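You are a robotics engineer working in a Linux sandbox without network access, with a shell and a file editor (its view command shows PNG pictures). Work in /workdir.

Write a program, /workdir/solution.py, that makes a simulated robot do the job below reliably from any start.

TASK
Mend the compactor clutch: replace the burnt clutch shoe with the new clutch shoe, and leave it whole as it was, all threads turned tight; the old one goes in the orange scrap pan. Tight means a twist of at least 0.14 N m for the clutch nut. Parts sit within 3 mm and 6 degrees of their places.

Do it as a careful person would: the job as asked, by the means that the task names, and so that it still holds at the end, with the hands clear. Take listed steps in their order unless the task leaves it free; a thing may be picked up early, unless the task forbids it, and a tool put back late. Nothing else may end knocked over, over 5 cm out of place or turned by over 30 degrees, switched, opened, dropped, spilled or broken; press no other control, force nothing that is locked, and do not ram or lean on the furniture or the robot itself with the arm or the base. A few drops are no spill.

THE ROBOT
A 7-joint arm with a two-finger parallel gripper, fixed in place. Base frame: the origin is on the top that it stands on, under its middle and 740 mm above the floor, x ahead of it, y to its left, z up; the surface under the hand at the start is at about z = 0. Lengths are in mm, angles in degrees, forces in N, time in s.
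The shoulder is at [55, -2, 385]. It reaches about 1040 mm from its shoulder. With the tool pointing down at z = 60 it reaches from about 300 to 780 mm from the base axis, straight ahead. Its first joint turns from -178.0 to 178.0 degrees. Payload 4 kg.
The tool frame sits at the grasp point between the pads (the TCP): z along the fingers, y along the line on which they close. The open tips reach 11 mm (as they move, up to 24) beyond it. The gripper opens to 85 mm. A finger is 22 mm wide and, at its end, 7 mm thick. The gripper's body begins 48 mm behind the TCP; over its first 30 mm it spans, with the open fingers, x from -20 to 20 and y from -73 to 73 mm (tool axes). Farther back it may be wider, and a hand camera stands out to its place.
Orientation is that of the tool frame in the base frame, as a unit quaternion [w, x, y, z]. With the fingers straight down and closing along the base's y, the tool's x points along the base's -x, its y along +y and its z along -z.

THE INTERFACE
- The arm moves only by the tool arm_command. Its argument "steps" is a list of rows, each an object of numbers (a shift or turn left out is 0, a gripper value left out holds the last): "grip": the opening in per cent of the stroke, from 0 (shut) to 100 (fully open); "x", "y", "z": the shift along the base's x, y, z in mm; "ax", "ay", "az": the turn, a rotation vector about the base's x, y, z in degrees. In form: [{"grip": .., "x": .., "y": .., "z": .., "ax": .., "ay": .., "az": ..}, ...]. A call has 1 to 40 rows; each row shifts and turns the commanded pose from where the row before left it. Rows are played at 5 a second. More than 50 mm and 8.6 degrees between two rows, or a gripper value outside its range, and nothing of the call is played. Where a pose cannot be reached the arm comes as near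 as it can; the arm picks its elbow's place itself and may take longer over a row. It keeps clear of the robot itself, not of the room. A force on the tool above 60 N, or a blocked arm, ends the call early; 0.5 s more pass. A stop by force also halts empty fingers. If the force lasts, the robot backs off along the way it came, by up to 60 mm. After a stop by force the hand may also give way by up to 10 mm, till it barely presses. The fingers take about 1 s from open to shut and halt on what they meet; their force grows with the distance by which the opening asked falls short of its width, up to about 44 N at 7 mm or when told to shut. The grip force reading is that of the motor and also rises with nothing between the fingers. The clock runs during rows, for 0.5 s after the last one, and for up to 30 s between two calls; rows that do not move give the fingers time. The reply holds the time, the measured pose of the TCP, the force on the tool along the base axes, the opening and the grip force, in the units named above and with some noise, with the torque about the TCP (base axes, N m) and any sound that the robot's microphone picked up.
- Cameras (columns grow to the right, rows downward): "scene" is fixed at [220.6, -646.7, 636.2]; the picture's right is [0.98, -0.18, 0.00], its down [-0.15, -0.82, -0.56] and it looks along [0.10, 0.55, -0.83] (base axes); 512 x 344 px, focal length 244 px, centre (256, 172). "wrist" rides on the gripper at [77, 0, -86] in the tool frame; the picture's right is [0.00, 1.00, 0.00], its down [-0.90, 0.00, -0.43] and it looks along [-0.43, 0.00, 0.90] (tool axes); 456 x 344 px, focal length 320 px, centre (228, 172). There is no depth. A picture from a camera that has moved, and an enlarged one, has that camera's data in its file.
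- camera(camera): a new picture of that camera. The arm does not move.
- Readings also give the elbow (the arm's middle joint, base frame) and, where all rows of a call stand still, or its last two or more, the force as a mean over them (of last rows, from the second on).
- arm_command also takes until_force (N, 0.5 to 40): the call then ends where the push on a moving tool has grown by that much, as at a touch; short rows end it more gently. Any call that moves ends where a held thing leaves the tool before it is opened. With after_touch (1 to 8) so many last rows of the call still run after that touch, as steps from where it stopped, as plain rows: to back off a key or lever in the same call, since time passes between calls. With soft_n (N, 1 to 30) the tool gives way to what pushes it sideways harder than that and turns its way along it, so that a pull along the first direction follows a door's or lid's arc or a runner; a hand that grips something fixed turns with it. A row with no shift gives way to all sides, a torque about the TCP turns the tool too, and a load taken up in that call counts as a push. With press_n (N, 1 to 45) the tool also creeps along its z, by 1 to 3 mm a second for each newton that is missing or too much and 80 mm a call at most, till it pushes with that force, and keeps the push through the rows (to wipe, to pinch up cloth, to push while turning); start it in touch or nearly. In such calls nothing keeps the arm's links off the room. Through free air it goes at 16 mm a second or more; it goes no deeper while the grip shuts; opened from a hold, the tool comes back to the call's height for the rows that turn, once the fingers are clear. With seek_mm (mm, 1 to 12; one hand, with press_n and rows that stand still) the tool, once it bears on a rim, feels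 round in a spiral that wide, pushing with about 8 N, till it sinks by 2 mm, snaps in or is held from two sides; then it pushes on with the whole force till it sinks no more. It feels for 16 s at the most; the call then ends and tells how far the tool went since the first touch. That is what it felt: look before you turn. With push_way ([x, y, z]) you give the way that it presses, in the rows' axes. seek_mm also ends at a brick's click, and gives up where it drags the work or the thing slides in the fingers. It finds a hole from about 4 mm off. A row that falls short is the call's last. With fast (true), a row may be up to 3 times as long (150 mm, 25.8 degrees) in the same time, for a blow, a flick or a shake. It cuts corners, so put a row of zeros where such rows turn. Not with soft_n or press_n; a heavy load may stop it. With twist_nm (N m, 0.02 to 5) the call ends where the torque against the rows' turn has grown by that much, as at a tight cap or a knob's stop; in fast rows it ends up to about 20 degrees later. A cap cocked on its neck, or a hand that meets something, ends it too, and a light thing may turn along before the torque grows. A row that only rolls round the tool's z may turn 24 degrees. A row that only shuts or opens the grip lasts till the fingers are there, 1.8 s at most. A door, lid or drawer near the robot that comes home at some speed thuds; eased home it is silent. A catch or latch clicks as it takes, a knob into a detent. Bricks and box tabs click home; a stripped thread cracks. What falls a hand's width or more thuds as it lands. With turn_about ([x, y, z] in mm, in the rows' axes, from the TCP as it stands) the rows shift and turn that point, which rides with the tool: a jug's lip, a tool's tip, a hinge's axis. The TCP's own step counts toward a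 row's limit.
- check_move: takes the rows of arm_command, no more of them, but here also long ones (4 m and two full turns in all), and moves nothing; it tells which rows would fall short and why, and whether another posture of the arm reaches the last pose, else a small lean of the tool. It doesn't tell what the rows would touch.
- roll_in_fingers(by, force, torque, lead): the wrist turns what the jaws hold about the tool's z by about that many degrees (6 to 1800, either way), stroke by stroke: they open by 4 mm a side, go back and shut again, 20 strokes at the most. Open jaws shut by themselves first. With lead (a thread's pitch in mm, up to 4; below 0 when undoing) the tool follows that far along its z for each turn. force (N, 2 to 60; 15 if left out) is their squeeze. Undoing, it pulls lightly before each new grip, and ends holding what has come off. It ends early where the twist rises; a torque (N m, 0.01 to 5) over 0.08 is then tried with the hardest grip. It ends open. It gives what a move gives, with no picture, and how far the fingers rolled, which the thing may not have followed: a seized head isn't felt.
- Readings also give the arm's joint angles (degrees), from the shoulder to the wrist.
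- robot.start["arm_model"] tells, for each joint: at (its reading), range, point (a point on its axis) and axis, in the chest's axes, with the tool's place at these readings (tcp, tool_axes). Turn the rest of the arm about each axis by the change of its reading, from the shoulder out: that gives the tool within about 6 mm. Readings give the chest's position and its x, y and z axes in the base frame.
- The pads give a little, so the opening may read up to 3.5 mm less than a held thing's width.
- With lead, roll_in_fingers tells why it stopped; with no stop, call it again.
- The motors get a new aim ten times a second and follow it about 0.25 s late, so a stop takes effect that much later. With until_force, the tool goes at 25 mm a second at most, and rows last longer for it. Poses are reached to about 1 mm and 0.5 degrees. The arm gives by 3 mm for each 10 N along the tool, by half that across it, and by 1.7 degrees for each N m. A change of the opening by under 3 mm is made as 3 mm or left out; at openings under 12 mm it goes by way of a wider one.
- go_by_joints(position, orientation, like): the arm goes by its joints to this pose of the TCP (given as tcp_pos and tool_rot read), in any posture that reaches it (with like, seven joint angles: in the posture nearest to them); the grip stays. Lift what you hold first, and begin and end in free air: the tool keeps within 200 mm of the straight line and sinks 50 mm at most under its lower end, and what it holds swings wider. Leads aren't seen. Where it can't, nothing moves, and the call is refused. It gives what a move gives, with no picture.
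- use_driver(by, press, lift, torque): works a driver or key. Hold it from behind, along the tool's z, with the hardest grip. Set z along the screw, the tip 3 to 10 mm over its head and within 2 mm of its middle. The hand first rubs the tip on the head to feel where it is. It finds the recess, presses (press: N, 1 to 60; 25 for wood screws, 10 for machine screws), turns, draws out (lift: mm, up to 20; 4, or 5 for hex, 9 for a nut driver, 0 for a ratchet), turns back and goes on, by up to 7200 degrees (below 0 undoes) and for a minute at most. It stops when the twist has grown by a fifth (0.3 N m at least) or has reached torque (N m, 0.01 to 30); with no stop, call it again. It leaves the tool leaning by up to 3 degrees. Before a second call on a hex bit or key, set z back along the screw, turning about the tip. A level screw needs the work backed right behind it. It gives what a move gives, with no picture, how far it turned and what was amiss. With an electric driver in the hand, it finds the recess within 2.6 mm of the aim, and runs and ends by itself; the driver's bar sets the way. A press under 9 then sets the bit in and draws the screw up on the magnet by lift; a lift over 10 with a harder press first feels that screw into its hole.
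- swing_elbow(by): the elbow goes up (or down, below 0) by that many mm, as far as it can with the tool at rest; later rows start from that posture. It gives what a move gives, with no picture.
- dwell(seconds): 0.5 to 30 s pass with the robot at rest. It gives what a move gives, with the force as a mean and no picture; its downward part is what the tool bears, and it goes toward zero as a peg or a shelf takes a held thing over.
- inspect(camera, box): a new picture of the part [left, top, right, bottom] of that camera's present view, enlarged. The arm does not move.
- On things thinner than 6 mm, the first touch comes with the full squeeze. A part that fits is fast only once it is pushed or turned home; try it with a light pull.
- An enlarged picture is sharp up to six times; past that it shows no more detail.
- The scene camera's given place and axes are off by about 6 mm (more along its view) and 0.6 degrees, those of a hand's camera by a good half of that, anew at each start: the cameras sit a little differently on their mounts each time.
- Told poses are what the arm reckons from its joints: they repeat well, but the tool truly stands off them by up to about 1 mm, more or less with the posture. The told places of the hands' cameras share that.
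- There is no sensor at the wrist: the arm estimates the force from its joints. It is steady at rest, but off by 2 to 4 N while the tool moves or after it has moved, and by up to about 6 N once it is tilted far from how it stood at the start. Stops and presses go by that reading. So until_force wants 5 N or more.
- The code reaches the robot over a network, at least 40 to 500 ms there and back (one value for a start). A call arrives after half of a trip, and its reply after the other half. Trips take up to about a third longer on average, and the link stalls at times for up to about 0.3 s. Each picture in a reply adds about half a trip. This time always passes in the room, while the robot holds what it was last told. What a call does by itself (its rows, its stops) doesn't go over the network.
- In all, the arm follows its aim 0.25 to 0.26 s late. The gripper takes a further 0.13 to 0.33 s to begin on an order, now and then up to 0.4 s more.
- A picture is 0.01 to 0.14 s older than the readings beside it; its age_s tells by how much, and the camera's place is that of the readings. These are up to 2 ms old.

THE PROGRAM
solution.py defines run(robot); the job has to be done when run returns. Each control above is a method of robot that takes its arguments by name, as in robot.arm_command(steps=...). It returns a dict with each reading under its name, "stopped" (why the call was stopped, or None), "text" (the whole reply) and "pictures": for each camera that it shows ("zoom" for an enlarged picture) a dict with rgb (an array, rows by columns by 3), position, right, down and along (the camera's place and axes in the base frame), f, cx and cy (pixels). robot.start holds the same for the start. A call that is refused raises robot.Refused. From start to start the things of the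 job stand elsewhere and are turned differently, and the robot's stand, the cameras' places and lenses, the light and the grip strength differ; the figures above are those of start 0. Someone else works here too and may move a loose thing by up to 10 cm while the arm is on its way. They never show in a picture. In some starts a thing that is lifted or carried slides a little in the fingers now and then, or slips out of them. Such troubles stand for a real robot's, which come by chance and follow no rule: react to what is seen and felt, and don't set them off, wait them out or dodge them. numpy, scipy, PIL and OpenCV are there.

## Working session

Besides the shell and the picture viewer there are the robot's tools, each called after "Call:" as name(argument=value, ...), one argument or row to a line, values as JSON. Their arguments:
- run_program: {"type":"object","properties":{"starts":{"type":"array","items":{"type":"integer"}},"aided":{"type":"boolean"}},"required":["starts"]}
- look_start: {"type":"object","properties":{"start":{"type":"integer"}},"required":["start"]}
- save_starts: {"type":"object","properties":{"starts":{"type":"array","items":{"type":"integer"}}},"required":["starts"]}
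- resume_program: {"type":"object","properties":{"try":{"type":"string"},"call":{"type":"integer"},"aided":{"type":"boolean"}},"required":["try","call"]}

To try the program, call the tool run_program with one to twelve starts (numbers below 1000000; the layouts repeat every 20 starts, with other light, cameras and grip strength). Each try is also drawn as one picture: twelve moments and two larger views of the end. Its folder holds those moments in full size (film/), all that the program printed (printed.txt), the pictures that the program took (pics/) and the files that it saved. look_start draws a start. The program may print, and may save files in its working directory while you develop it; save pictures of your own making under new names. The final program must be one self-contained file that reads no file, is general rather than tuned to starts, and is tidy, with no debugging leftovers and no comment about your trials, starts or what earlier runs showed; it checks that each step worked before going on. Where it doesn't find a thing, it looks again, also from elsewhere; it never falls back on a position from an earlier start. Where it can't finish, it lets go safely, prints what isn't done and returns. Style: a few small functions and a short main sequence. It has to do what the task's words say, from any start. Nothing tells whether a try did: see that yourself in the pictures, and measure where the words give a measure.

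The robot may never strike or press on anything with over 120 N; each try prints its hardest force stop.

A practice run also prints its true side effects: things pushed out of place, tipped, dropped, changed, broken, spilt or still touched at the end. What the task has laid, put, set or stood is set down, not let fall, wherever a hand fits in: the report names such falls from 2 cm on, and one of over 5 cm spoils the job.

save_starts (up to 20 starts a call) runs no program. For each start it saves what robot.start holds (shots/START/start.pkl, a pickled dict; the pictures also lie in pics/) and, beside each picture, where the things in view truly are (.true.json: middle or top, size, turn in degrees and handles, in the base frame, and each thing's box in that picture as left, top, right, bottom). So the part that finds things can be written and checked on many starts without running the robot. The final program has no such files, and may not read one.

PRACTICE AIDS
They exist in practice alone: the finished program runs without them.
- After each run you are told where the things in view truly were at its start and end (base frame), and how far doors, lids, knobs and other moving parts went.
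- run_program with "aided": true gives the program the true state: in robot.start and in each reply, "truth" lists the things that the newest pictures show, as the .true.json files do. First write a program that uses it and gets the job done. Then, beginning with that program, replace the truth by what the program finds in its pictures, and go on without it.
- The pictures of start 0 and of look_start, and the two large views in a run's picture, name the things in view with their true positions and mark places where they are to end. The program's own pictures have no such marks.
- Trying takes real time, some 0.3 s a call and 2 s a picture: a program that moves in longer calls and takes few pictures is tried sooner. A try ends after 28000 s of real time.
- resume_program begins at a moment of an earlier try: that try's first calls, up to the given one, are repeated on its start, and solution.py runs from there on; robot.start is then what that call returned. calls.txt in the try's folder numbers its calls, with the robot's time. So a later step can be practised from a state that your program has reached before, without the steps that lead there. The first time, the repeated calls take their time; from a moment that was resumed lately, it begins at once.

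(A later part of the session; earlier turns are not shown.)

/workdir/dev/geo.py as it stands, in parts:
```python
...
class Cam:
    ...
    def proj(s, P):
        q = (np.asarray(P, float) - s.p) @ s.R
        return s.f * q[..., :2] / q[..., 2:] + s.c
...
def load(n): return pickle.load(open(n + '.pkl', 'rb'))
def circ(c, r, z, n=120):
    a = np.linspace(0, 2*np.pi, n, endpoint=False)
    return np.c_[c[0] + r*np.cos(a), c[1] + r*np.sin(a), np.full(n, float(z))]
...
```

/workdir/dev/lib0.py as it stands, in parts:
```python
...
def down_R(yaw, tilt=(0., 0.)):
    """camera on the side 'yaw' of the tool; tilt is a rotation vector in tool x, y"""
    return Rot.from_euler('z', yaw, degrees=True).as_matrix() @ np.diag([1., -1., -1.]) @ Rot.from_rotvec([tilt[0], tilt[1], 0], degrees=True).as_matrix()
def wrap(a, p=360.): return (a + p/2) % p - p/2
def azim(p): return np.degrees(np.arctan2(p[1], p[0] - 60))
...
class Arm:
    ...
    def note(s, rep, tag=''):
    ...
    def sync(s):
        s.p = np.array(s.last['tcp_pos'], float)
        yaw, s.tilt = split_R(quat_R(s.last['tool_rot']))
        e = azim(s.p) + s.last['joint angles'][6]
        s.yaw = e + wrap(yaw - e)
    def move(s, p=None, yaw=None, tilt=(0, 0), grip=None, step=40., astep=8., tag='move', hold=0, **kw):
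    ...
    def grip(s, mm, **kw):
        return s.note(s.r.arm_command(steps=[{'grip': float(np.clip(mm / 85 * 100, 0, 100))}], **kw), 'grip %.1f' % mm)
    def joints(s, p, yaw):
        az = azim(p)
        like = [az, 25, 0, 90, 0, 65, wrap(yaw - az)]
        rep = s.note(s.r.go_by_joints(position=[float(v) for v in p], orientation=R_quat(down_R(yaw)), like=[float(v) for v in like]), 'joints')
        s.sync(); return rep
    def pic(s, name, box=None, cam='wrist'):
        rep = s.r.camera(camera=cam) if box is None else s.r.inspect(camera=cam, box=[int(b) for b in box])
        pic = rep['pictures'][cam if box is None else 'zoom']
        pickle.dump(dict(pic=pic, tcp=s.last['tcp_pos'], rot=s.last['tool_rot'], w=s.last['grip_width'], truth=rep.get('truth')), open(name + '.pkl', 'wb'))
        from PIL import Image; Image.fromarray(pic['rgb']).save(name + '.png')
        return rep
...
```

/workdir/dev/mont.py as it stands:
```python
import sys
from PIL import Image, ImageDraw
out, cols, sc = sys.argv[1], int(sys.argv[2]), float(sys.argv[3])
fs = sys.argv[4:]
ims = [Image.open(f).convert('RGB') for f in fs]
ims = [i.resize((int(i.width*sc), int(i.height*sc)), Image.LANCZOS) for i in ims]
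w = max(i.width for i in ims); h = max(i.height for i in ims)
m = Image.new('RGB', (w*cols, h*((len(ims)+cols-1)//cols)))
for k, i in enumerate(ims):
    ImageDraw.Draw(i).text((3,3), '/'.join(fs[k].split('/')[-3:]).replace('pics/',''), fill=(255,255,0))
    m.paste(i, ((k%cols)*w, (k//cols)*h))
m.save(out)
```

```bash
cd /workdir; grep -E "INHAND|FOUND|AT |STOP|\['" runs/008_start13/printed.txt | cut -c1-230 | sed -e 's/tl=.*F=/F=/' -e 's/T=\[[^]]*\]//' -e 's/q=\[[^]]*\]//'; sed -n '/INHAND off/,/gripped thick/p' runs/008_start13/printed.txt | cut -c1-330
```

```text
roll       t=86.3 p=[254.7, -381.6, 134.5] yaw=154.9 F=[0.5, 2.05, 1.23]  w=29.2 ff=0.1   ['fingers rolled: -950.0', 'strokes: 6']
roll       t=154.0 p=[254.4, -381.3, 137.8] yaw=154.9 F=[0.37, 1.8, 0.16]  w=29.2 ff=0.0   ['fingers rolled: -720.0', 'strokes: 5']
roll       t=203.4 p=[254.9, -382.0, 145.4] yaw=154.9 F=[-2.0, -1.7, -1.0]  w=18.9 ff=23.9  STOP:it has come off its thread and is still held ['fingers rolled: -54
   INHAND off clutch nut [-0.1  0.  20.4] yaw 30 tilt 1 w 18.9
   INHAND lifted clutch nut [-0.2 -0.  20. ] yaw 30 tilt 1 w 18.9
move       t=210.3 p=[418.0, -412.8, 165.0] yaw=-32.9 F=[-2.2, -0.1, -0.1]  w=0.0 ff=16.7  STOP:stopped in row 24: the held thing left the tool; the commanded pose
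   INHAND carried clutch nut [ 80.8 -15.1 160. ] yaw 161 tilt 180 w 0.0
   INHAND lowered clutch nut [44.1 -0.9 26.9] yaw 161 tilt 180 w 0.0
touch      t=214.9 p=[456.5, -420.7, 24.0] yaw=-32.9 F=[0.0, 0.0, 0.8]  w=0.0 ff=17.2  STOP:stopped in row 12: touch 
   INHAND gripped thick clutch washer [ 0.4 -0.1 21.4] yaw -162 tilt 0 w 32.0
   INHAND lifted thick clutch washer [-0.3  0.2 21.5] yaw -162 tilt 0 w 32.0
   INHAND carried thick clutch washer [-0.2 -0.3 21.7] yaw -162 tilt 0 w 32.0
   INHAND lowered thick clutch washer [ 0.4  0.5 21.3] yaw -162 tilt 0 w 32.0
touch      t=231.0 p=[370.8, -223.4, 25.6] yaw=-63.1 F=[-0.9, -0.7, 0.1]  w=32.0 ff=23.5  STOP:stopped in row 9: touch 
   INHAND gripped clutch drum [-0.2 -0.  30.3] yaw -161 tilt 0 w 52.0
   INHAND lifted clutch drum [ 0.1  0.6 30.8] yaw -161 tilt 0 w 52.0
   INHAND carried clutch drum [-0.1 -0.4 31.2] yaw -161 tilt 0 w 52.0
   INHAND lowered clutch drum [-0.  -0.4 30.9] yaw -161 tilt 0 w 52.0
touch      t=249.9 p=[378.5, -511.8, 56.1] yaw=-62.8 F=[-1.4, -0.9, -6.2]  w=52.0 ff=23.9  STOP:stopped in row 9: touch 
   INHAND gripped shoe keeper plate [-1.2  0.1 22.8] yaw -162 tilt 0 w 32.0
   INHAND lifted shoe keeper plate [-0.2 -0.  22.3] yaw -162 tilt 0 w 32.0
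   INHAND carried shoe keeper plate [-1.2 -0.1 22.5] yaw -162 tilt 0 w 32.0
   INHAND lowered shoe keeper plate [-1.3  0.3 27.2] yaw -160 tilt 0 w 31.6
touch      t=265.4 p=[414.6, -322.7, 34.1] yaw=-62.8 F=[-0.4, -0.1, 0.1]  w=31.6 ff=23.9  STOP:stopped in row 5: touch 
   INHAND gripped burnt clutch shoe [2.9 0.3 8.9] yaw 0 tilt 0 w 76.4
   INHAND lifted burnt clutch shoe [3.5 0.2 8.7] yaw 0 tilt 0 w 76.4
   INHAND carried burnt clutch shoe [2.7 0.1 8.6] yaw 0 tilt 0 w 76.4
   INHAND lowered burnt clutch shoe [3.3 0.1 8.5] yaw 0 tilt 0 w 76.4
touch      t=284.8 p=[80.3, -258.5, 21.6] yaw=-135.2 F=[-0.8, -0.5, -0.3]  w=76.4 ff=23.6  STOP:stopped in row 8: touch 
   FOUND shoe {'name': 'clutch shoe', 'centre': [268.0, -210.0, 9.0], 'size': [28.0, 76.0, 18.0], 'yaw': 98.0, 'tilt': 0, 'foot_top_z': [0.0, 18.0]} [ 268. -210.    9.]
   AT {'name': 'clutch shoe', 'centre': [305.0, -274.0, 9.0], 'size': [28.0, 76.0, 18.0], 'yaw': 90.0, 'tilt': 0, 'foot_top_z': [0.0, 18.0]}
   INHAND gripped clutch shoe [ 66.1 -27.9  14.9] yaw 172 tilt 0 w 0.0
   INHAND lifted clutch shoe [ 66.4 -27.9 136.7] yaw 172 tilt 0 w 0.0
   INHAND carried clutch shoe [131.7  76.4 136.3] yaw -15 tilt 0 w 0.0
   INHAND lowered clutch shoe [131.8  75.8  76. ] yaw -15 tilt 0 w 0.0
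insert     t=307.9 p=[265.9, -420.6, 68.0] yaw=105.0 F=[-0.8, 0.3, 0.8]  w=0.0 ff=17.7  STOP:stopped in row 12: touch 
   INHAND inserted clutch shoe [131.5  75.6  59. ] yaw -15 tilt 0 w 0.0
   FOUND shoe keeper plate [414.0, -322.0, 7.0] parked [ 414.1 -321.9    0. ] 0
   AT shoe keeper plate [414.0, -322.0, 7.0] parked [ 414. -322.    0.] 0
   INHAND gripped shoe keeper plate [ 0.4  0.  22. ] yaw -160 tilt 0 w 31.6
   INHAND lifted shoe keeper plate [-0.1 -0.3 21.8] yaw -160 tilt 0 w 31.6
   INHAND carried shoe keeper plate [-0.6  0.3 21.7] yaw -160 tilt 0 w 31.6
   INHAND inserted shoe keeper plate [-0.3  0.1 22.4] yaw -160 tilt 0 w 31.6
   FOUND clutch drum [379.0, -513.0, 25.0] parked [ 378.74 -512.81    0.  ] 0
   AT clutch drum [379.0, -513.0, 25.0] parked [ 379. -513.    0.] 0
   INHAND gripped clutch drum [-0.7  0.3 31.5] yaw -161 tilt 0 w 52.0
   INHAND lifted clutch drum [-0.6  0.4 31.1] yaw -161 tilt 0 w 52.0
   INHAND carried clutch drum [-0.8  0.8 34.4] yaw -158 tilt 0 w 51.6
insert     t=352.2 p=[255.0, -382.6, 105.4] yaw=-63.1 F=[-0.2, -0.3, -4.6]  w=51.6 ff=23.1  STOP:stopped in row 29: touch 
   INHAND inserted clutch drum [-0.5 -0.3 34.4] yaw -158 tilt 0 w 51.6
   FOUND thick clutch washer [371.0, -224.0, 4.0] parked [ 371.67 -222.9     0.  ] 0
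   AT thick clutch washer [371.0, -224.0, 4.0] parked [ 371. -224.    0.] 0
   INHAND gripped thick clutch washer [ 0.4 -0.2 21.4] yaw -162 tilt 0 w 32.0
   INHAND lifted thick clutch washer [ 0.  -0.2 21.3] yaw -162 tilt 0 w 32.0
   INHAND carried thick clutch washer [ 0.1 -0.4 21.4] yaw -162 tilt 0 w 32.0
insert     t=368.3 p=[254.7, -382.6, 121.1] yaw=-63.0 F=[-0.7, -1.3, 1.4]  w=32.0 ff=24.1  STOP:stopped in row 13: touch 
   INHAND inserted thick clutch washer [-0.4 -0.5 21.1] yaw -162 tilt 0 w 32.0
   FOUND clutch nut [494.0, -444.0, 5.0] parked [ 456.53 -420.89    0.  ] 180
   AT clutch nut [494.0, -444.0, 5.0] parked [ 494. -444.    0.] 180
   INHAND gripped clutch nut [ 0.1 -0.2 21.4] yaw -151 tilt 180 w 19.2
   INHAND lifted clutch nut [ 0.3  0.5 20.9] yaw -151 tilt 180 w 19.2
   INHAND carried clutch nut [ 0.2 -0.  21.2] yaw -150 tilt 180 w 19.2
insert     t=383.3 p=[254.6, -381.7, 141.0] yaw=-74.9 F=[0.9, -0.2, 0.8]  w=19.2 ff=23.6  STOP:stopped in row 8: touch 
   INHAND inserted clutch nut [ 0.4 -0.3 21. ] yaw -150 tilt 180 w 19.2
roll       t=445.8 p=[254.4, -382.0, 135.6] yaw=84.7 F=[-0.1, 2.14, -0.94]  w=29.2 ff=0.0   ['fingers rolled: 920.0', 'strokes: 6']
roll       t=517.2 p=[254.6, -381.8, 131.3] yaw=84.1 F=[0.52, -0.75, -1.79]  w=29.2 ff=0.0   ['fingers rolled: 900.0', 'strokes: 6']
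roll       t=556.2 p=[255.3, -381.8, 130.0] yaw=154.7 F=[-1.17, 0.13, -1.02]  w=29.2 ff=0.2  STOP:the twist at the wrist rose to the torque asked for ['fingers ro
   INHAND off clutch nut [-0.1  0.  20.4] yaw 30 tilt 1 w 18.9
move       t=204.9 p=[254.8, -381.9, 165.0] yaw=154.9 tl=[-0.2  0. ] F=[-0.1, -0.3, -0.6] T=[0.15, -0.04, -0.01] w=18.9 ff=24.6 q=[-99  52 -58 107  54  55 170]  
   INHAND lifted clutch nut [-0.2 -0.  20. ] yaw 30 tilt 1 w 18.9
move       t=210.3 p=[418.0, -412.8, 165.0] yaw=-32.9 tl=[ 0.1 -0. ] F=[-2.2, -0.1, -0.1] T=[0.05, -0.42, 0.04] w=0.0 ff=16.7 q=[-55  47 -10  83  10  51   9] STOP:stopped in row 24: the held thing left the tool; the commanded pose is now the measured one ['heard: thud']
   INHAND carried clutch nut [ 80.8 -15.1 160. ] yaw 161 tilt 180 w 0.0
move       t=211.9 p=[456.5, -420.8, 31.9] yaw=-32.9 tl=[ 0.1 -0. ] F=[-0.3, 0.6, 0.1] T=[0.04, -0.09, -0.02] w=0.0 ff=16.9 q=[-51  63  -8  76  10  41   7]  
   INHAND lowered clutch nut [44.1 -0.9 26.9] yaw 161 tilt 180 w 0.0
touch      t=214.9 p=[456.5, -420.7, 24.0] yaw=-32.9 tl=[ 0.1 -0. ] F=[0.0, 0.0, 0.8] T=[0.06, -0.05, 0.03] w=0.0 ff=17.2 q=[-51  64  -8  76  10  41   7] STOP:stopped in row 12: touch 
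grip 32.0  t=216.4 p=[456.5, -420.7, 23.9] yaw=-32.9 tl=[ 0.1 -0. ] F=[-0.34, -0.09, -0.18] T=[0.15, -0.06, 0.1] w=32.0 ff=0.0 q=[-51  64  -8  76  10  41   7]  
move       t=218.0 p=[456.3, -420.8, 160.7] yaw=-32.9 tl=[ 0.1 -0. ] F=[-0.9, -1.3, -1.1] T=[0.25, -0.06, -0.02] w=32.0 ff=0.1 q=[-52  51  -9  75   8  54   8]  
move       t=220.0 p=[254.6, -381.5, 160.0] yaw=-63.2 tl=[-0.1  0.2] F=[0.9, -0.6, -1.9] T=[0.28, -0.02, 0.08] w=43.9 ff=0.1 q=[-65  36  -3 109   3  35  -3]  
move       t=221.3 p=[254.6, -381.2, 121.1] yaw=-63.1 tl=[-0.2  0.1] F=[0.1, 0.0, 1.2] T=[-0.04, 0.05, 0.2] w=43.9 ff=0.1 q=[-64  41  -2 110   3  29  -3]  
grip 0.0   t=222.6 p=[254.7, -381.7, 121.4] yaw=-63.1 tl=[-0.2  0.1] F=[-0.66, 1.22, -0.14] T=[0.01, -0.21, 0.07] w=32.0 ff=23.8 q=[-64  41  -2 110   3  29  -3]  
   INHAND gripped thick clutch washer [ 0.4 -0.1 21.4] yaw -162 tilt 0 w 32.0
```

```bash
cd /workdir; cat > dev/collect.py <<'EOF'
import sys
def U(deg): return np.array([np.cos(np.radians(deg)), np.sin(np.radians(deg)), 0.])
def thing(rep, name, near=None):
    L = [t for t in rep['truth'] if t['name'] == name and 'centre' in t]
    if near is not None: L.sort(key=lambda t: np.linalg.norm(np.array(t['centre']) - near))
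    return L[0] if L else None
def snap(a, name, P=None, r=None):
    box = None
    if P is not None:
        q = down_R(a.yaw, a.tilt).T @ (np.array(P) - a.p) - [77, 0, -86]
        x, y, z = q[1], q @ [-.905, 0, -.426], q @ [-.426, 0, .905]
        u, v = 228 + 320 * x / z, 172 + 320 * y / z
        h = min(172, max(29, 320 * r / z)); w = h * 456 / 344
        u = np.clip(u, w, 456 - w); v = np.clip(v, h, 344 - h)
        box = [u - w, v - h, u + w, v + h]
    rep = a.pic(name, box); a.last = dict(a.last, truth=rep['truth']); return rep

def park(a, name, c, zg, w, spot, zfloor, yaw, clear, top, r):
    n = name.split()[-1]
    a.move(c + [0, 0, 160], yaw, grip=w + 12); snap(a, n + '_on', c + [0, 0, top], r)
    a.move(c + [0, 0, zg], step=15)
    a.grip(0)
    a.move(c + [0, 0, clear], step=8); snap(a, n + '_held', c + [0, 0, top + clear - zg], r)
    a.move(spot + [0, 0, clear])
    a.move(spot + [0, 0, zg - zfloor + 6]); snap(a, n + '_held2', spot + [0, 0, top - zfloor + 6], r)
    a.move(spot + [0, 0, zg - zfloor - 4], step=1, until_force=5, tag='touch')
    a.grip(w + 12); snap(a, n + '_at', spot + [0, 0, top - zfloor], r)
    a.move(spot + [0, 0, top - zfloor + 50]); snap(a, n + '_hover', spot + [0, 0, top - zfloor], r)
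    a.move(spot + [0, 0, 160], grip=85); snap(a, n + '_160')

def survey(a, c, tag):
    az = azim(c); rad = np.linalg.norm(c[:2] - [60, 0])
    for k, (da, rr) in enumerate([(-20, rad + 20), (20, rad + 20), (0, 600)]):
        p = np.array([60, 0, 400]) + min(rr, 600) * U(az + da)
        a.move(p, az + da, (0, 15), grip=85); snap(a, '%s%d' % (tag, k))
    a.move(c + [0, 0, 400], az); snap(a, tag + '3')

def run(robot):
    sys.stdout = open('log.txt', 'w', buffering=1)
    a = Arm(robot)
    t = thing(robot.start, 'clutch drum'); c = np.array(t['centre'][:2] + [0.]); by = t['yaw']
    az = azim(c)
    a.move([a.p[0], a.p[1], 400]); a.move(c + [0, 0, 400], az); a.joints(c + [0, 0, 400], az)
    survey(a, c, 'survey'); rep = a.last
    sh = np.array(thing(robot.start, 'clutch shoe')['centre'])
    pan = [t for t in rep['truth'] + robot.start['truth'] if 'pan' in t['name']]
    pan = np.array(pan[0].get('top', pan[0].get('centre'))) if pan else c + 230 * U(by)
    obst = [(c, 100), (sh, 45), (pan, 100)]
    spots = {}
    for name, r in (('drum', 65), ('keeper', 55), ('washer', 35), ('nut', 35)):
        best = min((c + x * U(by) + y * U(by + 90) for x in range(-300, 301, 10) for y in range(-260 + r, 20, 10)),
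                   key=lambda p: np.linalg.norm(p - c) + 1e4 * (not 330 < np.linalg.norm(p[:2] - [60, 0]) < 680) + 1e4 * any(np.linalg.norm((p - o)[:2]) < r + q + 15 for o, q in obst))
        spots[name] = best; obst.append((best, r))
    a.move(c + [0, 0, 280], az); snap(a, 'cal_high', c + [0, 0, 60], 100)
    for k, d in enumerate((-120, -60, 60, 120, 0)):
        a.move(c + [0, 0, 160], az + d); snap(a, 'cal%d' % k, c + [0, 0, 80], 70)
    snap(a, 'nut_on', c + [0, 0, 110], 22)
    y0 = az + wrap(by + 30 - az, 60)
    a.move(c + [0, 0, 160], y0, grip=32)
    a.move(c + [0, 0, 130], step=10)
    for k in range(6):
        r = a.note(robot.roll_in_fingers(by=-1800, force=20, lead=-1.75), 'roll')
        if r['finger_force'] > 5: break
    a.sync()
    a.move(c + [0, 0, 165], step=8)
    a.move(c + [0, 0, 165], y0); snap(a, 'nut_held', c + [0, 0, 148], 22)
    s = spots['nut']
    a.move(s + [0, 0, 165], y0)
    a.move(s + [0, 0, 32]); snap(a, 'nut_held2', s + [0, 0, 15], 22)
    a.move(s + [0, 0, 20], step=1, until_force=5, tag='touch'); a.grip(32); snap(a, 'nut_at', s + [0, 0, 9], 22)
    a.move(s + [0, 0, 61]); snap(a, 'nut_hover', s + [0, 0, 9], 22)
    a.move(s + [0, 0, 160], grip=85); snap(a, 'nut_160')
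    park(a, 'thick clutch washer', c, 121.5, 32, spots['washer'], 96, az, 155, 104, 26)
    park(a, 'clutch drum', c, 101, 52, spots['drum'], 45, az, 182, 85, 70)
    park(a, 'shoe keeper plate', c, 91.5, 32, spots['keeper'], 62, az, 155, 70, 58)
    a.move(c + [0, 0, 160], az); rep = snap(a, 'hub', c + [0, 0, 62], 70)
    t = thing(rep, 'burnt clutch shoe'); sy = t['yaw']; seat = c + 40 * U(sy)
    yy = az + wrap(sy - az, 180)
    pp = pan * [1, 1, 0]
    if np.linalg.norm(pp[:2] - [60, 0]) < 300:
        pp = pp + 8 * U(by) * np.sign(U(by) @ U(azim(pp))) + 25 * U(by + 90) * np.sign(U(by + 90) @ U(azim(pp)))
    a.move(seat + [0, 0, 160], yy, grip=85); a.move(seat + [0, 0, 100], step=15); snap(a, 'burnt_hover', seat + [0, 0, 62], 42)
    a.move(seat + [0, 0, 62], step=15); a.grip(0)
    a.move(seat + [0, 0, 145], step=8); snap(a, 'burnt_held', seat + [0, 0, 145], 42)
    a.move(pp + [0, 0, 145], azim(pp) + wrap(by + 90 - azim(pp), 180)); snap(a, 'pan145')
    a.move(pp + [0, 0, 70]); snap(a, 'pan70')
    a.move(pp + [0, 0, 28])
    a.move(pp + [0, 0, 15], step=1, until_force=5, tag='touch'); a.grip(83); a.move(pp + [0, 0, 160]); snap(a, 'pan160')
    a.move(seat + [0, 0, 160], yy, grip=85); a.move(seat + [0, 0, 100], step=15); snap(a, 'pins_hover', seat + [0, 0, 55], 42)
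    a.move(seat + [0, 0, 160]); a.move(c + [0, 0, 160], az); snap(a, 'hub2', c + [0, 0, 62], 70)
    a.move(sh * [1, 1, 0] + [0, 0, 160], az); snap(a, 'shoe_160')
    t = thing(a.last, 'clutch shoe', sh)
    g = np.array(t['centre'][:2] + [0]) - 3 * U(t['yaw'])
    y1 = azim(g) + wrap(t['yaw'] - azim(g), 180)
    a.move(g + [0, 0, 160], y1); a.move(g + [0, 0, 60]); snap(a, 'shoe_hover', g + [0, 0, 18], 42)
    if np.linalg.norm(np.array(thing(a.last, 'clutch shoe', sh)['centre']) - sh) < 3:
        a.move(g + [0, 0, 18], step=5, until_force=8); snap(a, 'shoe_at', g + [0, 0, 18], 42)
        a.grip(0)
        a.move(g + [0, 0, 145])
        a.move(seat + [0, 0, 145], y1 + sy - t['yaw'])
        a.move(seat + [0, 0, 90], step=15); snap(a, 'shoe_held', seat + [0, 0, 90], 42)
        a.move(seat + [0, 0, 56], step=2, until_force=8, tag='insert')
        a.grip(85); a.move(seat + [0, 0, 160])
    a.move([a.p[0], a.p[1], 200])
    a.move(c + [0, 0, 400], az)
    survey(a, c, 'later')
EOF
cat dev/lib0.py dev/collect.py > solution.py
```

```text
(no output)
```

Call:
run_program(
  starts=[5,3,4,8,10,14,18,19],
  aided=true,
)

```text
start 5: the program ran to its end; ended at 367 s after 129 calls; force stops 0; side effects: none; picture: runs/009_start5/film.png
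truly, at the start (base frame, mm): clutch shoe middle [562.0, -172.0, 9.0], turned -55.0 degrees; clutch drum middle [500.0, -10.0, 71.0], turned 0.0 degrees; thick clutch washer middle [500.0, -10.0, 100.0], turned 0.0 degrees; orange scrap pan top [730.0, 10.0, 4.0], turned 0.0 degrees
truly, at the end (base frame, mm): clutch shoe middle [500.0, -53.0, 53.0], turned -90.0 degrees; clutch shoe middle [537.0, 12.0, 53.0], turned 30.0 degrees; clutch shoe middle [584.0, -126.0, 9.0], turned -56.0 degrees; shoe keeper plate middle [680.0, -155.0, 7.0], turned 0.0 degrees; clutch drum middle [370.0, -135.0, 25.0], turned 0.0 degrees; thick clutch washer middle [471.0, -205.0, 4.0], turned 0.0 degrees; clutch nut middle [311.0, -235.0, 5.0], turned -180.0 degrees; burnt clutch shoe middle [729.0, 8.0, 13.0], turned -90.0 degrees; orange scrap pan top [730.0, 10.0, 4.0], turned 0.0 degrees; clutch leaflet middle [453.0, 248.0, 133.0], turned 7.0 degrees

start 3: the program ran to its end; ended at 403 s after 139 calls; force stops 0; side effects: none; picture: runs/009_start3/film.png
truly, at the start (base frame, mm): clutch shoe middle [198.0, -207.0, 9.0], turned -81.0 degrees; clutch drum middle [184.0, -453.0, 71.0], turned 135.0 degrees; thick clutch washer middle [184.0, -453.0, 100.0], turned 135.0 degrees; clutch nut middle [184.0, -453.0, 109.0], turned 135.0 degrees; orange scrap pan top [7.0, -304.0, 4.0], turned 135.0 degrees
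truly, at the end (base frame, mm): clutch shoe middle [214.0, -422.0, 53.0], turned 45.0 degrees; clutch shoe middle [142.0, -441.0, 53.0], turned 165.0 degrees; clutch shoe middle [195.0, -494.0, 53.0], turned -75.0 degrees; shoe keeper plate middle [343.0, -393.0, 7.0], turned 135.0 degrees; clutch drum middle [315.0, -577.0, 25.0], turned 135.0 degrees; thick clutch washer middle [258.0, -322.0, 4.0], turned 135.0 degrees; clutch nut middle [400.0, -492.0, 5.0], turned -45.0 degrees; burnt clutch shoe middle [5.0, -305.0, 13.0], turned -135.0 degrees; orange scrap pan top [7.0, -304.0, 4.0], turned 135.0 degrees; clutch leaflet middle [-21.0, -606.0, 133.0], turned 128.0 degrees

start 4: the program crashed; ended at 1 s after 1 calls; force stops 0; side effects: none; picture: runs/009_start4/film.png
truly, at the start (base frame, mm): clutch shoe middle [558.0, 488.0, 9.0], turned -45.0 degrees; clutch drum middle [290.0, 417.0, 71.0], turned 45.0 degrees; thick clutch washer middle [290.0, 417.0, 100.0], turned 45.0 degrees; clutch nut middle [290.0, 417.0, 109.0], turned 45.0 degrees; orange scrap pan top [438.0, 594.0, 4.0], turned 45.0 degrees; clutch leaflet middle [70.0, 570.0, 133.0], turned 48.0 degrees; bearings box middle [-293.0, 293.0, 50.0], turned 55.0 degrees
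truly, at the end (base frame, mm): clutch shoe middle [558.0, 488.0, 9.0], turned -45.0 degrees; clutch drum middle [290.0, 417.0, 71.0], turned 45.0 degrees; thick clutch washer middle [290.0, 417.0, 100.0], turned 45.0 degrees; clutch nut middle [290.0, 417.0, 109.0], turned 45.0 degrees; orange scrap pan top [438.0, 594.0, 4.0], turned 45.0 degrees; clutch leaflet middle [70.0, 570.0, 133.0], turned 48.0 degrees; bearings box middle [-293.0, 293.0, 50.0], turned 55.0 degrees
Traceback (most recent call last):
  File "solution.py", line 115, in run
    a.move([a.p[0], a.p[1], 400]); a.move(c + [0, 0, 400], az); a.joints(c + [0, 0, 400], az)
    ~~~~~~^^^^^^^^^^^^^^^^^^^^^^^
  File "solution.py", line 45, in move
    rep = s.note(s.r.arm_command(steps=rows[:40], **kw), tag); rows = rows[40:]
  File "solution.py", line 28, in note
    if 'out of reach' in rep['text']: raise RuntimeError('short')
                                      ^^^^^^^^^^^^^^^^^^^^^^^^^^^
RuntimeError: short

start 8: the program ran to its end; ended at 432 s after 139 calls; force stops 0; side effects: none; picture: runs/009_start8/film.png
truly, at the start (base frame, mm): clutch shoe middle [618.0, 81.0, 9.0], turned 95.0 degrees; clutch drum middle [450.0, 240.0, 71.0], turned 0.0 degrees; thick clutch washer middle [450.0, 240.0, 100.0], turned 0.0 degrees; orange scrap pan top [680.0, 260.0, 4.0], turned 0.0 degrees
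truly, at the end (base frame, mm): clutch shoe middle [450.0, 197.0, 53.0], turned -90.0 degrees; clutch shoe middle [487.0, 262.0, 53.0], turned 30.0 degrees; clutch shoe middle [413.0, 262.0, 53.0], turned 150.0 degrees; shoe keeper plate middle [380.0, 86.0, 7.0], turned 0.0 degrees; clutch drum middle [271.0, 254.0, 25.0], turned 0.0 degrees; thick clutch washer middle [489.0, 96.0, 4.0], turned 0.0 degrees; clutch nut middle [460.0, 14.0, 5.0], turned -180.0 degrees; burnt clutch shoe middle [679.0, 256.0, 13.0], turned -90.0 degrees; orange scrap pan top [680.0, 260.0, 4.0], turned 0.0 degrees; clutch leaflet middle [532.0, 471.0, 133.0], turned -5.0 degrees

start 10: the program ran to its end; ended at 402 s after 139 calls; force stops 0; side effects: none; picture: runs/009_start10/film.png
truly, at the start (base frame, mm): clutch shoe middle [456.0, 283.0, 9.0], turned 67.0 degrees; clutch drum middle [500.0, 190.0, 71.0], turned 0.0 degrees; thick clutch washer middle [500.0, 190.0, 100.0], turned 0.0 degrees; clutch nut middle [500.0, 190.0, 109.0], turned 0.0 degrees; orange scrap pan top [730.0, 210.0, 4.0], turned 0.0 degrees; clutch leaflet middle [567.0, 429.0, 133.0], turned 1.0 degrees
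truly, at the end (base frame, mm): clutch shoe middle [500.0, 147.0, 53.0], turned -90.0 degrees; clutch shoe middle [537.0, 211.0, 53.0], turned 29.0 degrees; clutch shoe middle [463.0, 211.0, 53.0], turned 151.0 degrees; shoe keeper plate middle [431.0, 35.0, 7.0], turned 0.0 degrees; clutch drum middle [320.0, 205.0, 25.0], turned 0.0 degrees; thick clutch washer middle [540.0, 45.0, 4.0], turned 0.0 degrees; clutch nut middle [621.0, 95.0, 5.0], turned 180.0 degrees; burnt clutch shoe middle [730.0, 208.0, 13.0], turned -90.0 degrees; orange scrap pan top [730.0, 210.0, 4.0], turned 0.0 degrees; clutch leaflet middle [567.0, 429.0, 133.0], turned 1.0 degrees

start 14: the program ran to its end; ended at 370 s after 139 calls; force stops 0; side effects: none; picture: runs/009_start14/film.png
truly, at the start (base frame, mm): clutch shoe middle [330.0, -229.0, 9.0], turned 41.0 degrees; clutch drum middle [255.0, -382.0, 71.0], turned 135.0 degrees; thick clutch washer middle [255.0, -382.0, 100.0], turned 135.0 degrees; clutch nut middle [255.0, -382.0, 109.0], turned 135.0 degrees; orange scrap pan top [78.0, -233.0, 4.0], turned 135.0 degrees; orange scrap pan middle [78.0, -233.0, 15.0], turned 135.0 degrees; clutch leaflet middle [102.0, -561.0, 133.0], turned 135.0 degrees
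truly, at the end (base frame, mm): clutch shoe middle [285.0, -351.0, 53.0], turned 45.0 degrees; clutch shoe middle [213.0, -371.0, 53.0], turned 165.0 degrees; clutch shoe middle [266.0, -423.0, 53.0], turned -75.0 degrees; shoe keeper plate middle [414.0, -321.0, 7.0], turned 135.0 degrees; clutch drum middle [378.0, -513.0, 25.0], turned 135.0 degrees; thick clutch washer middle [458.0, -420.0, 4.0], turned 135.0 degrees; clutch nut middle [520.0, -358.0, 5.0], turned -45.0 degrees; burnt clutch shoe middle [63.0, -258.0, 13.0], turned -135.0 degrees; orange scrap pan top [78.0, -233.0, 4.0], turned 135.0 degrees; clutch leaflet middle [102.0, -561.0, 133.0], turned 135.0 degrees

start 18: the program ran to its end; ended at 371 s after 139 calls; force stops 0; side effects: none; picture: runs/009_start18/film.png
truly, at the start (base frame, mm): clutch shoe middle [194.0, -239.0, 9.0], turned -79.0 degrees; clutch drum middle [184.0, -382.0, 71.0], turned 135.0 degrees; thick clutch washer middle [184.0, -382.0, 100.0], turned 135.0 degrees; clutch nut middle [184.0, -382.0, 109.0], turned 135.0 degrees; orange scrap pan top [7.0, -233.0, 4.0], turned 135.0 degrees; clutch leaflet middle [65.0, -567.0, 133.0], turned 131.0 degrees; orange scrap pan middle [7.0, -233.0, 15.0], turned 135.0 degrees
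truly, at the end (base frame, mm): clutch shoe middle [214.0, -351.0, 53.0], turned 45.0 degrees; clutch shoe middle [142.0, -371.0, 53.0], turned 165.0 degrees; clutch shoe middle [195.0, -423.0, 53.0], turned -76.0 degrees; shoe keeper plate middle [344.0, -322.0, 7.0], turned 135.0 degrees; clutch drum middle [307.0, -514.0, 25.0], turned 135.0 degrees; thick clutch washer middle [386.0, -421.0, 4.0], turned 135.0 degrees; clutch nut middle [322.0, -216.0, 5.0], turned -45.0 degrees; burnt clutch shoe middle [-7.0, -259.0, 13.0], turned -135.0 degrees; orange scrap pan top [7.0, -233.0, 4.0], turned 135.0 degrees; clutch leaflet middle [65.0, -567.0, 133.0], turned 131.0 degrees

start 19: the program ran to its end; ended at 388 s after 139 calls; force stops 0; side effects: none; picture: runs/009_start19/film.png
truly, at the start (base frame, mm): clutch shoe middle [668.0, -140.0, 9.0], turned -35.0 degrees; clutch drum middle [500.0, 90.0, 71.0], turned 0.0 degrees; thick clutch washer middle [500.0, 90.0, 100.0], turned 0.0 degrees; orange scrap pan top [730.0, 110.0, 4.0], turned 0.0 degrees
truly, at the end (base frame, mm): clutch shoe middle [500.0, 47.0, 53.0], turned -90.0 degrees; clutch shoe middle [537.0, 112.0, 53.0], turned 30.0 degrees; clutch shoe middle [463.0, 111.0, 53.0], turned 150.0 degrees; shoe keeper plate middle [570.0, -65.0, 7.0], turned 0.0 degrees; clutch drum middle [390.0, -55.0, 25.0], turned 1.0 degrees; thick clutch washer middle [681.0, -35.0, 4.0], turned 1.0 degrees; clutch nut middle [490.0, -134.0, 5.0], turned 180.0 degrees; burnt clutch shoe middle [729.0, 108.0, 13.0], turned -90.0 degrees; orange scrap pan top [730.0, 110.0, 4.0], turned 0.0 degrees; clutch leaflet middle [412.0, 298.0, 133.0], turned -6.0 degrees
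```

```bash
cd /workdir; cat runs/009_start4/log.txt | cut -c1-500; grep -h -E "STOP|\['" runs/009_start*/log.txt | grep -v -E "^touch|^roll|^insert" | cut -c1-400; for s in 5 3 8 10 14 18 19; do grep -E "^insert" runs/009_start$s/log.txt | cut -c1-120; done; p=runs/009_start10; python3 dev/mont.py dev/a.png 4 1 $p/survey{0,1,2,3}.png runs/009_start18/later{0,1,2,3}.png runs/009_start8/later{0,1,2,3}.png
```

```text
move       t=0.8 p=[-46.3, 431.8, 368.7] yaw=-180.0 tl=[0. 0.] F=[0.2, -0.1, 0.5] T=[-0.1, 0.07, -0.07] w=85.1 ff=0.1 q=[ 96  21 -11  88   4  71  72]  ["out of reach, approached as far as the arm can: row 1 (row 1: the arm would meet the robot's body; short by 32.0 mm and 0.0 degrees)"]
move       t=368.7 p=[454.9, 280.5, 27.1] yaw=67.0 tl=[-0.5  0.2] F=[0.2, 3.0, -0.1] T=[-0.42, 0.1, 0.03] w=83.6 ff=0.1 q=[ 29  57 -10  99  21  26  14] STOP:stopped in row 9: touch 
insert     t=383.9 p=[194.5, -492.9, 61.8] yaw=-75.0 tl=[-0.   0.2] F=[-0.9, -0.3, -2.8] T=[0.05, -0.06, 0.2] w=76.3 ff=
insert     t=409.9 p=[415.6, 260.2, 61.7] yaw=149.9 tl=[-0.1 -0.1] F=[-0.3, 0.7, -1.2] T=[0.02, -0.18, 0.14] w=76.5 ff=2
insert     t=381.2 p=[465.3, 209.6, 73.5] yaw=150.5 tl=[0. 0.] F=[-1.0, 1.0, -2.8] T=[0.17, -0.07, 0.03] w=76.3 ff=41.6 
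insert     t=353.8 p=[264.7, -419.3, 61.3] yaw=-75.3 tl=[0.2 0. ] F=[1.2, 0.2, -1.7] T=[-0.07, 0.19, 0.07] w=76.5 ff=27.
insert     t=357.0 p=[194.1, -420.2, 62.3] yaw=-75.1 tl=[-0.1 -0.1] F=[-0.3, -0.4, -1.2] T=[0.14, 0.03, 0.01] w=76.4 ff=
insert     t=368.8 p=[465.9, 109.7, 61.8] yaw=150.1 tl=[-0.1  0. ] F=[-0.9, -2.7, -0.5] T=[0.43, 0.11, 0.0] w=76.4 ff=31
```

View /workdir/dev/a.png

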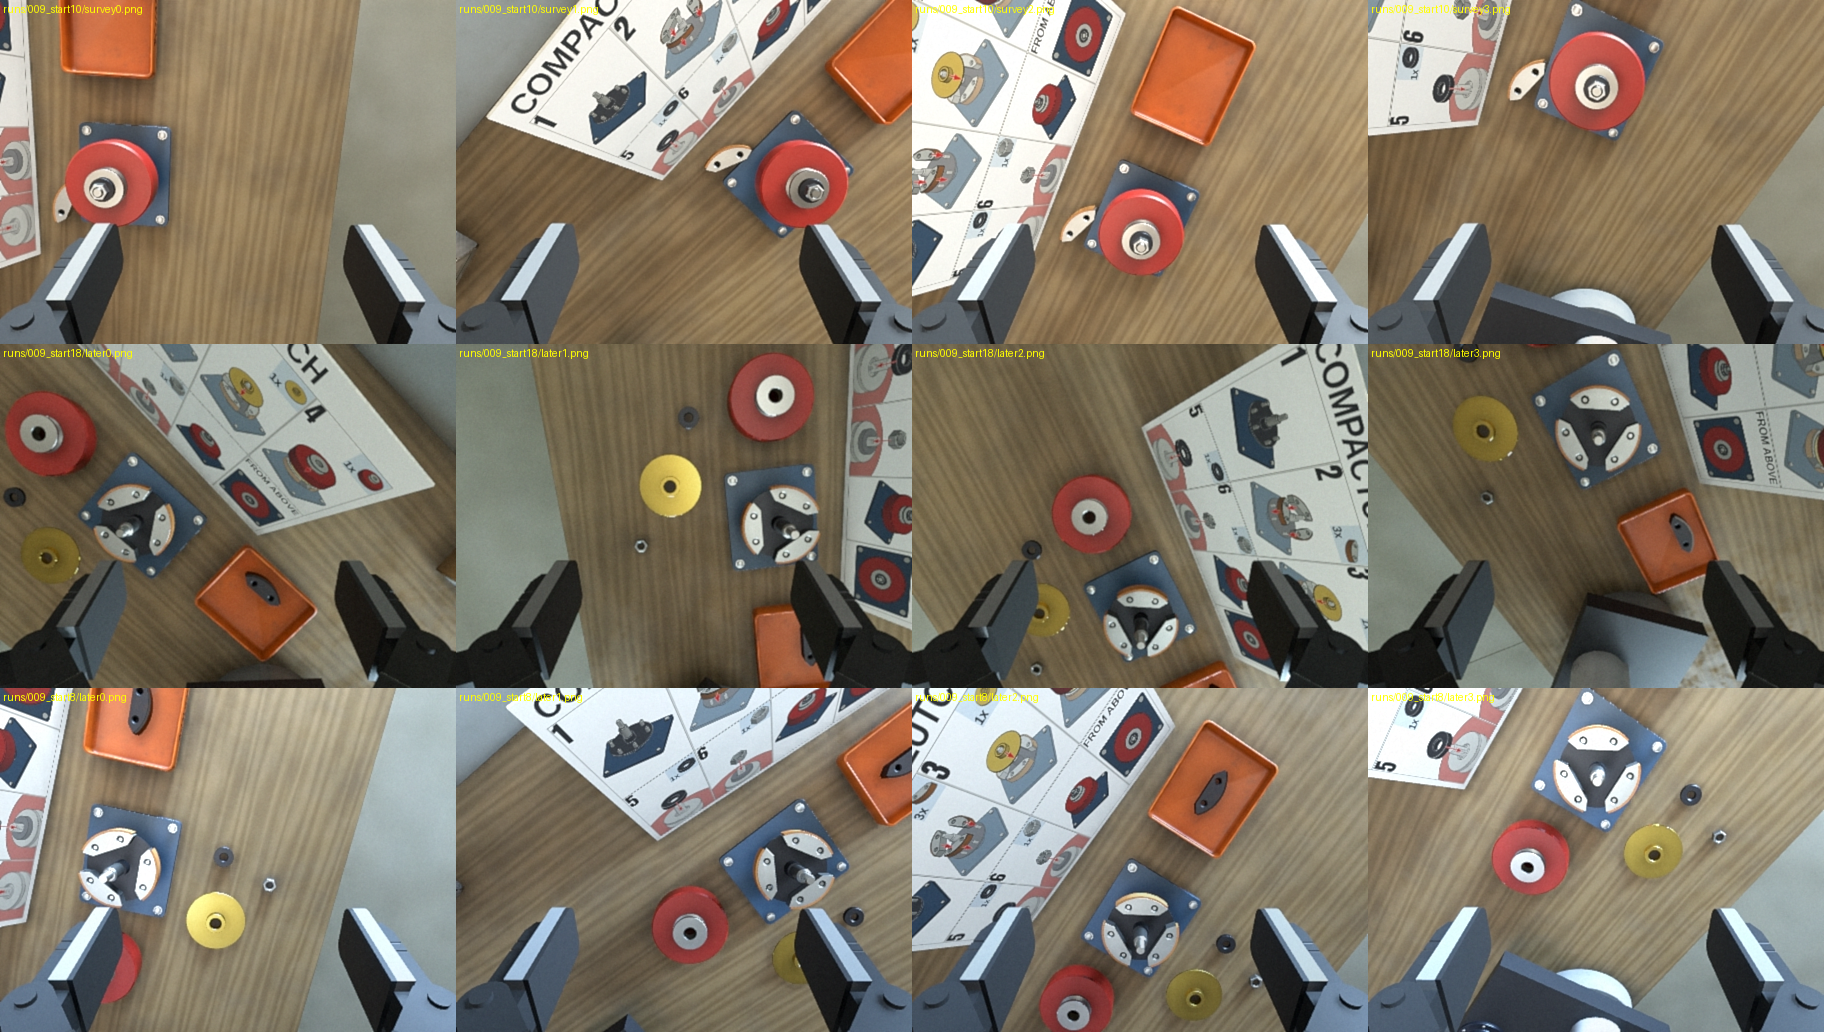

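```bash
cd /workdir; f=""; for s in 18 8; do p=runs/009_start$s; f="$f $(echo $p/{cal1,nut_on,nut_held,nut_hover,nut_at,washer_held,washer_hover,drum_held,plate_held,burnt_hover,pins_hover,shoe_held}.png)"; done; python3 dev/mont.py dev/a.png 6 0.72 $f
```

```text
(no output)
```

View /workdir/dev/a.png

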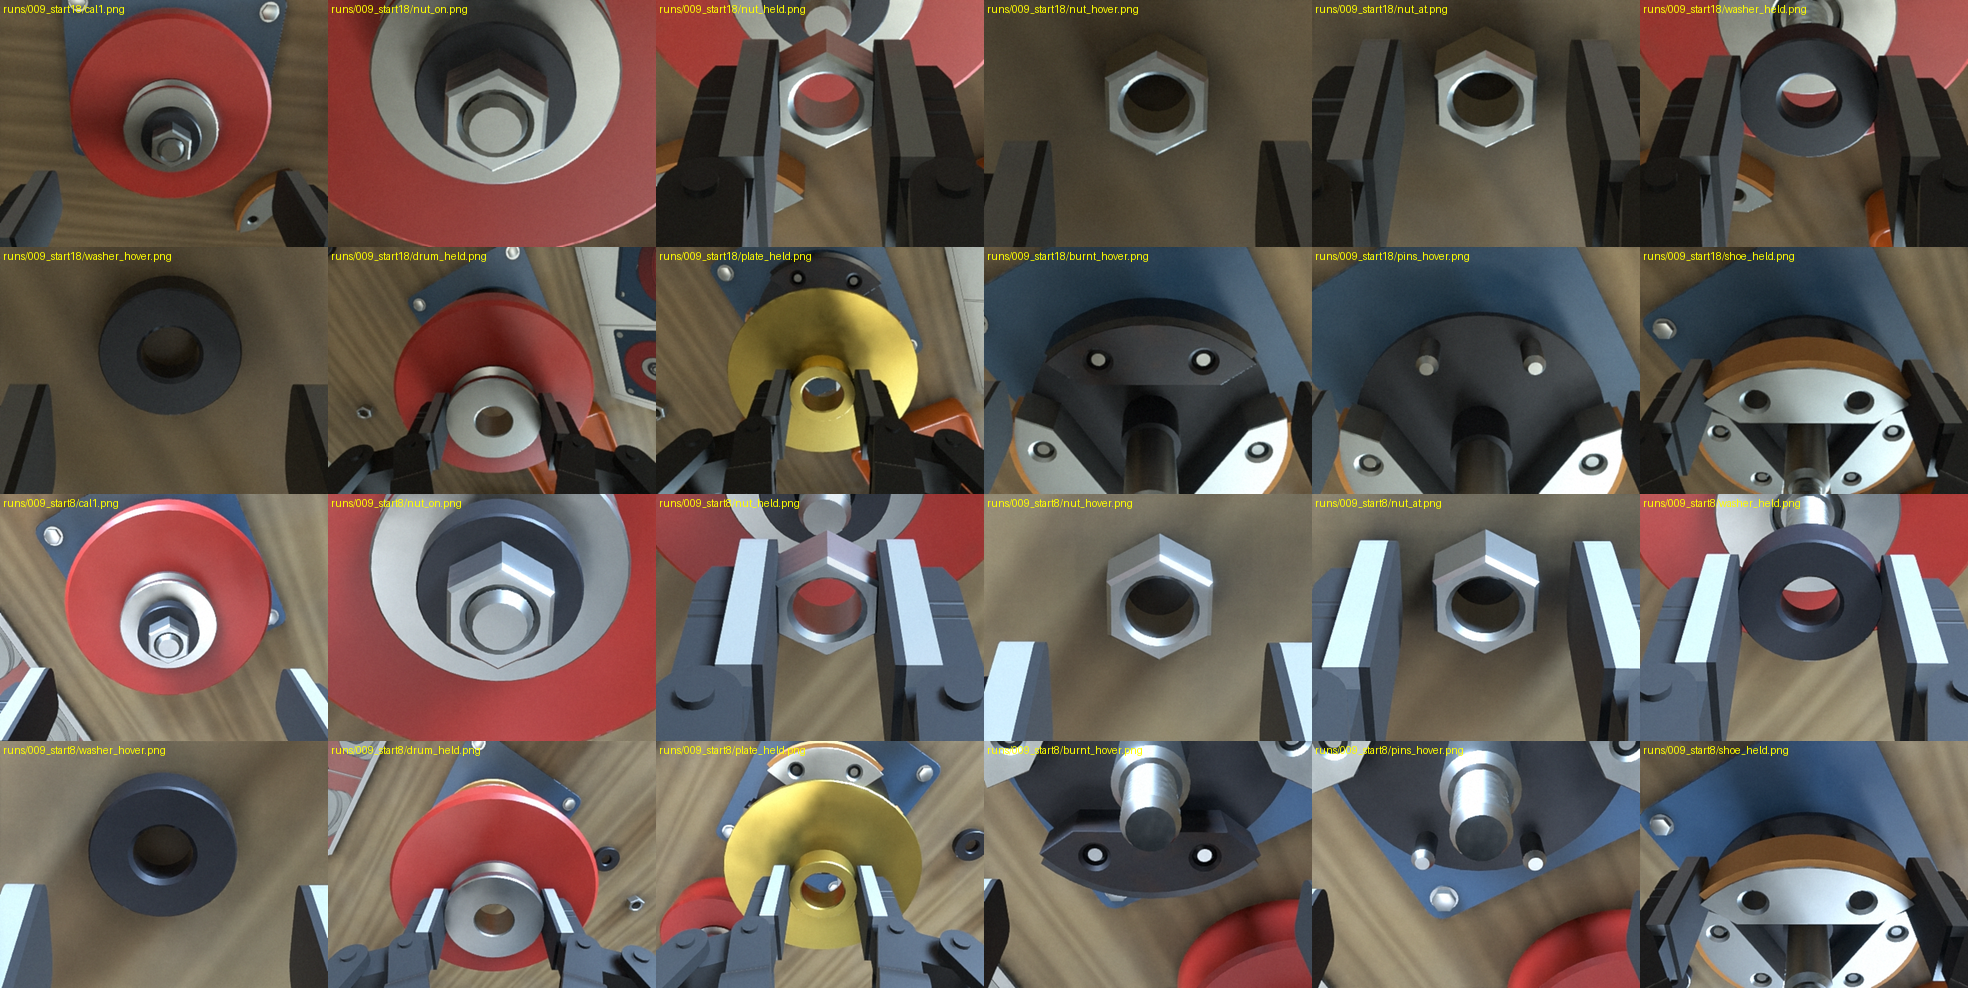

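```bash
cd /workdir; cat >> dev/geo.py <<'EOF'

def grad(rgb, sigma=1.0):
    im = np.sqrt(rgb.astype(np.float32) + 8)
    im = cv2.GaussianBlur(im, (0, 0), sigma)
    return cv2.Sobel(im, cv2.CV_32F, 1, 0, scale=1/8), cv2.Sobel(im, cv2.CV_32F, 0, 1, scale=1/8)
def samp(im, uv):
    sh = uv.shape[:-1]; uv = uv.reshape(-1, 1, 2).astype(np.float32) if uv.ndim == 2 else uv.astype(np.float32)
    return np.stack([map_coordinates(im[..., k], [uv[..., 1], uv[..., 0]], order=1, cval=0) for k in range(3)], -1).reshape(sh + (3,))
def edges(cam, g, P, T, reach):
    uv = cam.proj(P); t = cam.proj(P + .1 * T) - uv
    n = np.c_[t[:, 1], -t[:, 0]] / np.linalg.norm(t, axis=1)[:, None]
    s = np.arange(-reach, reach + .01, .25)
    q = uv[:, None] + s[None, :, None] * n[:, None]
    m = np.linalg.norm(samp(g[0], q) * n[:, None, :1] + samp(g[1], q) * n[:, None, 1:], axis=-1)
    k = m.argmax(1); ok = (k > 0) & (k < len(s) - 1) & (m.max(1) > .12)
    return uv + s[k, None] * n, n, ok
def ring(c, r, z, cam, part='all', n=90):
    P = circ(c, r, z, n); N = (P - [c[0], c[1], z]) / r
    face = np.einsum('ij,ij->i', N, cam.p - P) / np.linalg.norm(cam.p - P, axis=1)
    keep = {'all': face > -9, 'far': face < 0, 'near': face > 0}[part]
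    return P, np.c_[-N[:, 1], N[:, 0], N[:, 2]], keep
def truth(d, name):
    return [t for t in d['truth'] if t['name'] == name and 'centre' in t]
EOF
cat > dev/g1.py <<'EOF'
import sys; sys.path.insert(0,'dev')
from geo import *
S=[5,8,10,19,3,14,18]
D={s:[load(f'runs/009_start{s}/{n}') for n in ['cal_high','cal0','cal1','cal2','cal3','cal4','nut_on']] for s in S}
G={s:[grad(d['pic']['rgb']) for d in D[s]] for s in S}
C={s:np.array(truth(D[s][0],'clutch drum')[0]['centre'][:2]) for s in S}
circles=[(61,74,'far'),(26,95.7,'far'),(16,103.7,'far')]
corr={s:np.zeros(6) for s in S}
out={}
for s in S:
  x=np.r_[np.zeros(6),C[s]]
  for reach in (10,8,6,4,3,2,2):
    obs=[]
    for d,g in zip(D[s],G[s]):
        cam=Cam(d['pic'],x[:6])
        for r,z,part in circles:
            P,T,keep=ring(x[6:],r,z,cam,part)
            e,n,ok=edges(cam,g,P,T,reach*max(1,cam.f/500)); ok&=keep
            obs.append((d,P[ok]-np.r_[x[6:],0],e[ok],n[ok]))
    def res(x):
        o=[((Cam(d['pic'],x[:6]).proj(P+np.r_[x[6:],0])-e)*n).sum(1)*400/d['pic']['f'] for d,P,e,n in obs]
        return np.concatenate(o+[x[:3]/3,x[3:6]/.4*3])
    r=least_squares(res,x,loss='soft_l1',f_scale=.5); x=r.x
  print(s,x[:6],x[6:]-C[s],np.median(abs(r.fun)),len(r.fun)); out[s]=x
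pickle.dump(out,open('dev/corr0.pkl','wb'))
EOF
python3 dev/g1.py
```

```text
5 [1.84 2.56 7.45 0.02 0.06 0.03] [ 0.03 -0.93] 0.45057338342980613 1157
8 [-0.87  1.52 -3.26  0.11 -0.06 -0.01] [-0.72  0.97] 0.4480231617131649 1110
10 [-1.52  0.29 -0.59 -0.04 -0.27 -0.05] [-1.23  0.45] 0.44808858113604966 1122
19 [ 1.71  1.01  4.73 -0.03 -0.01 -0.01] [-0.77  1.05] 0.4407124813228838 1100
3 [0.31 0.46 4.85 0.23 0.03 0.01] [0.9  1.24] 0.4603614554897885 1057
14 [ 1.17 -1.08  6.78  0.12 -0.07 -0.03] [-1.09 -0.66] 0.4517984128150473 1095
18 [-0.38  3.54 -7.88  0.5  -0.23  0.  ] [-1.2   0.98] 0.44854588194191425 1088
```

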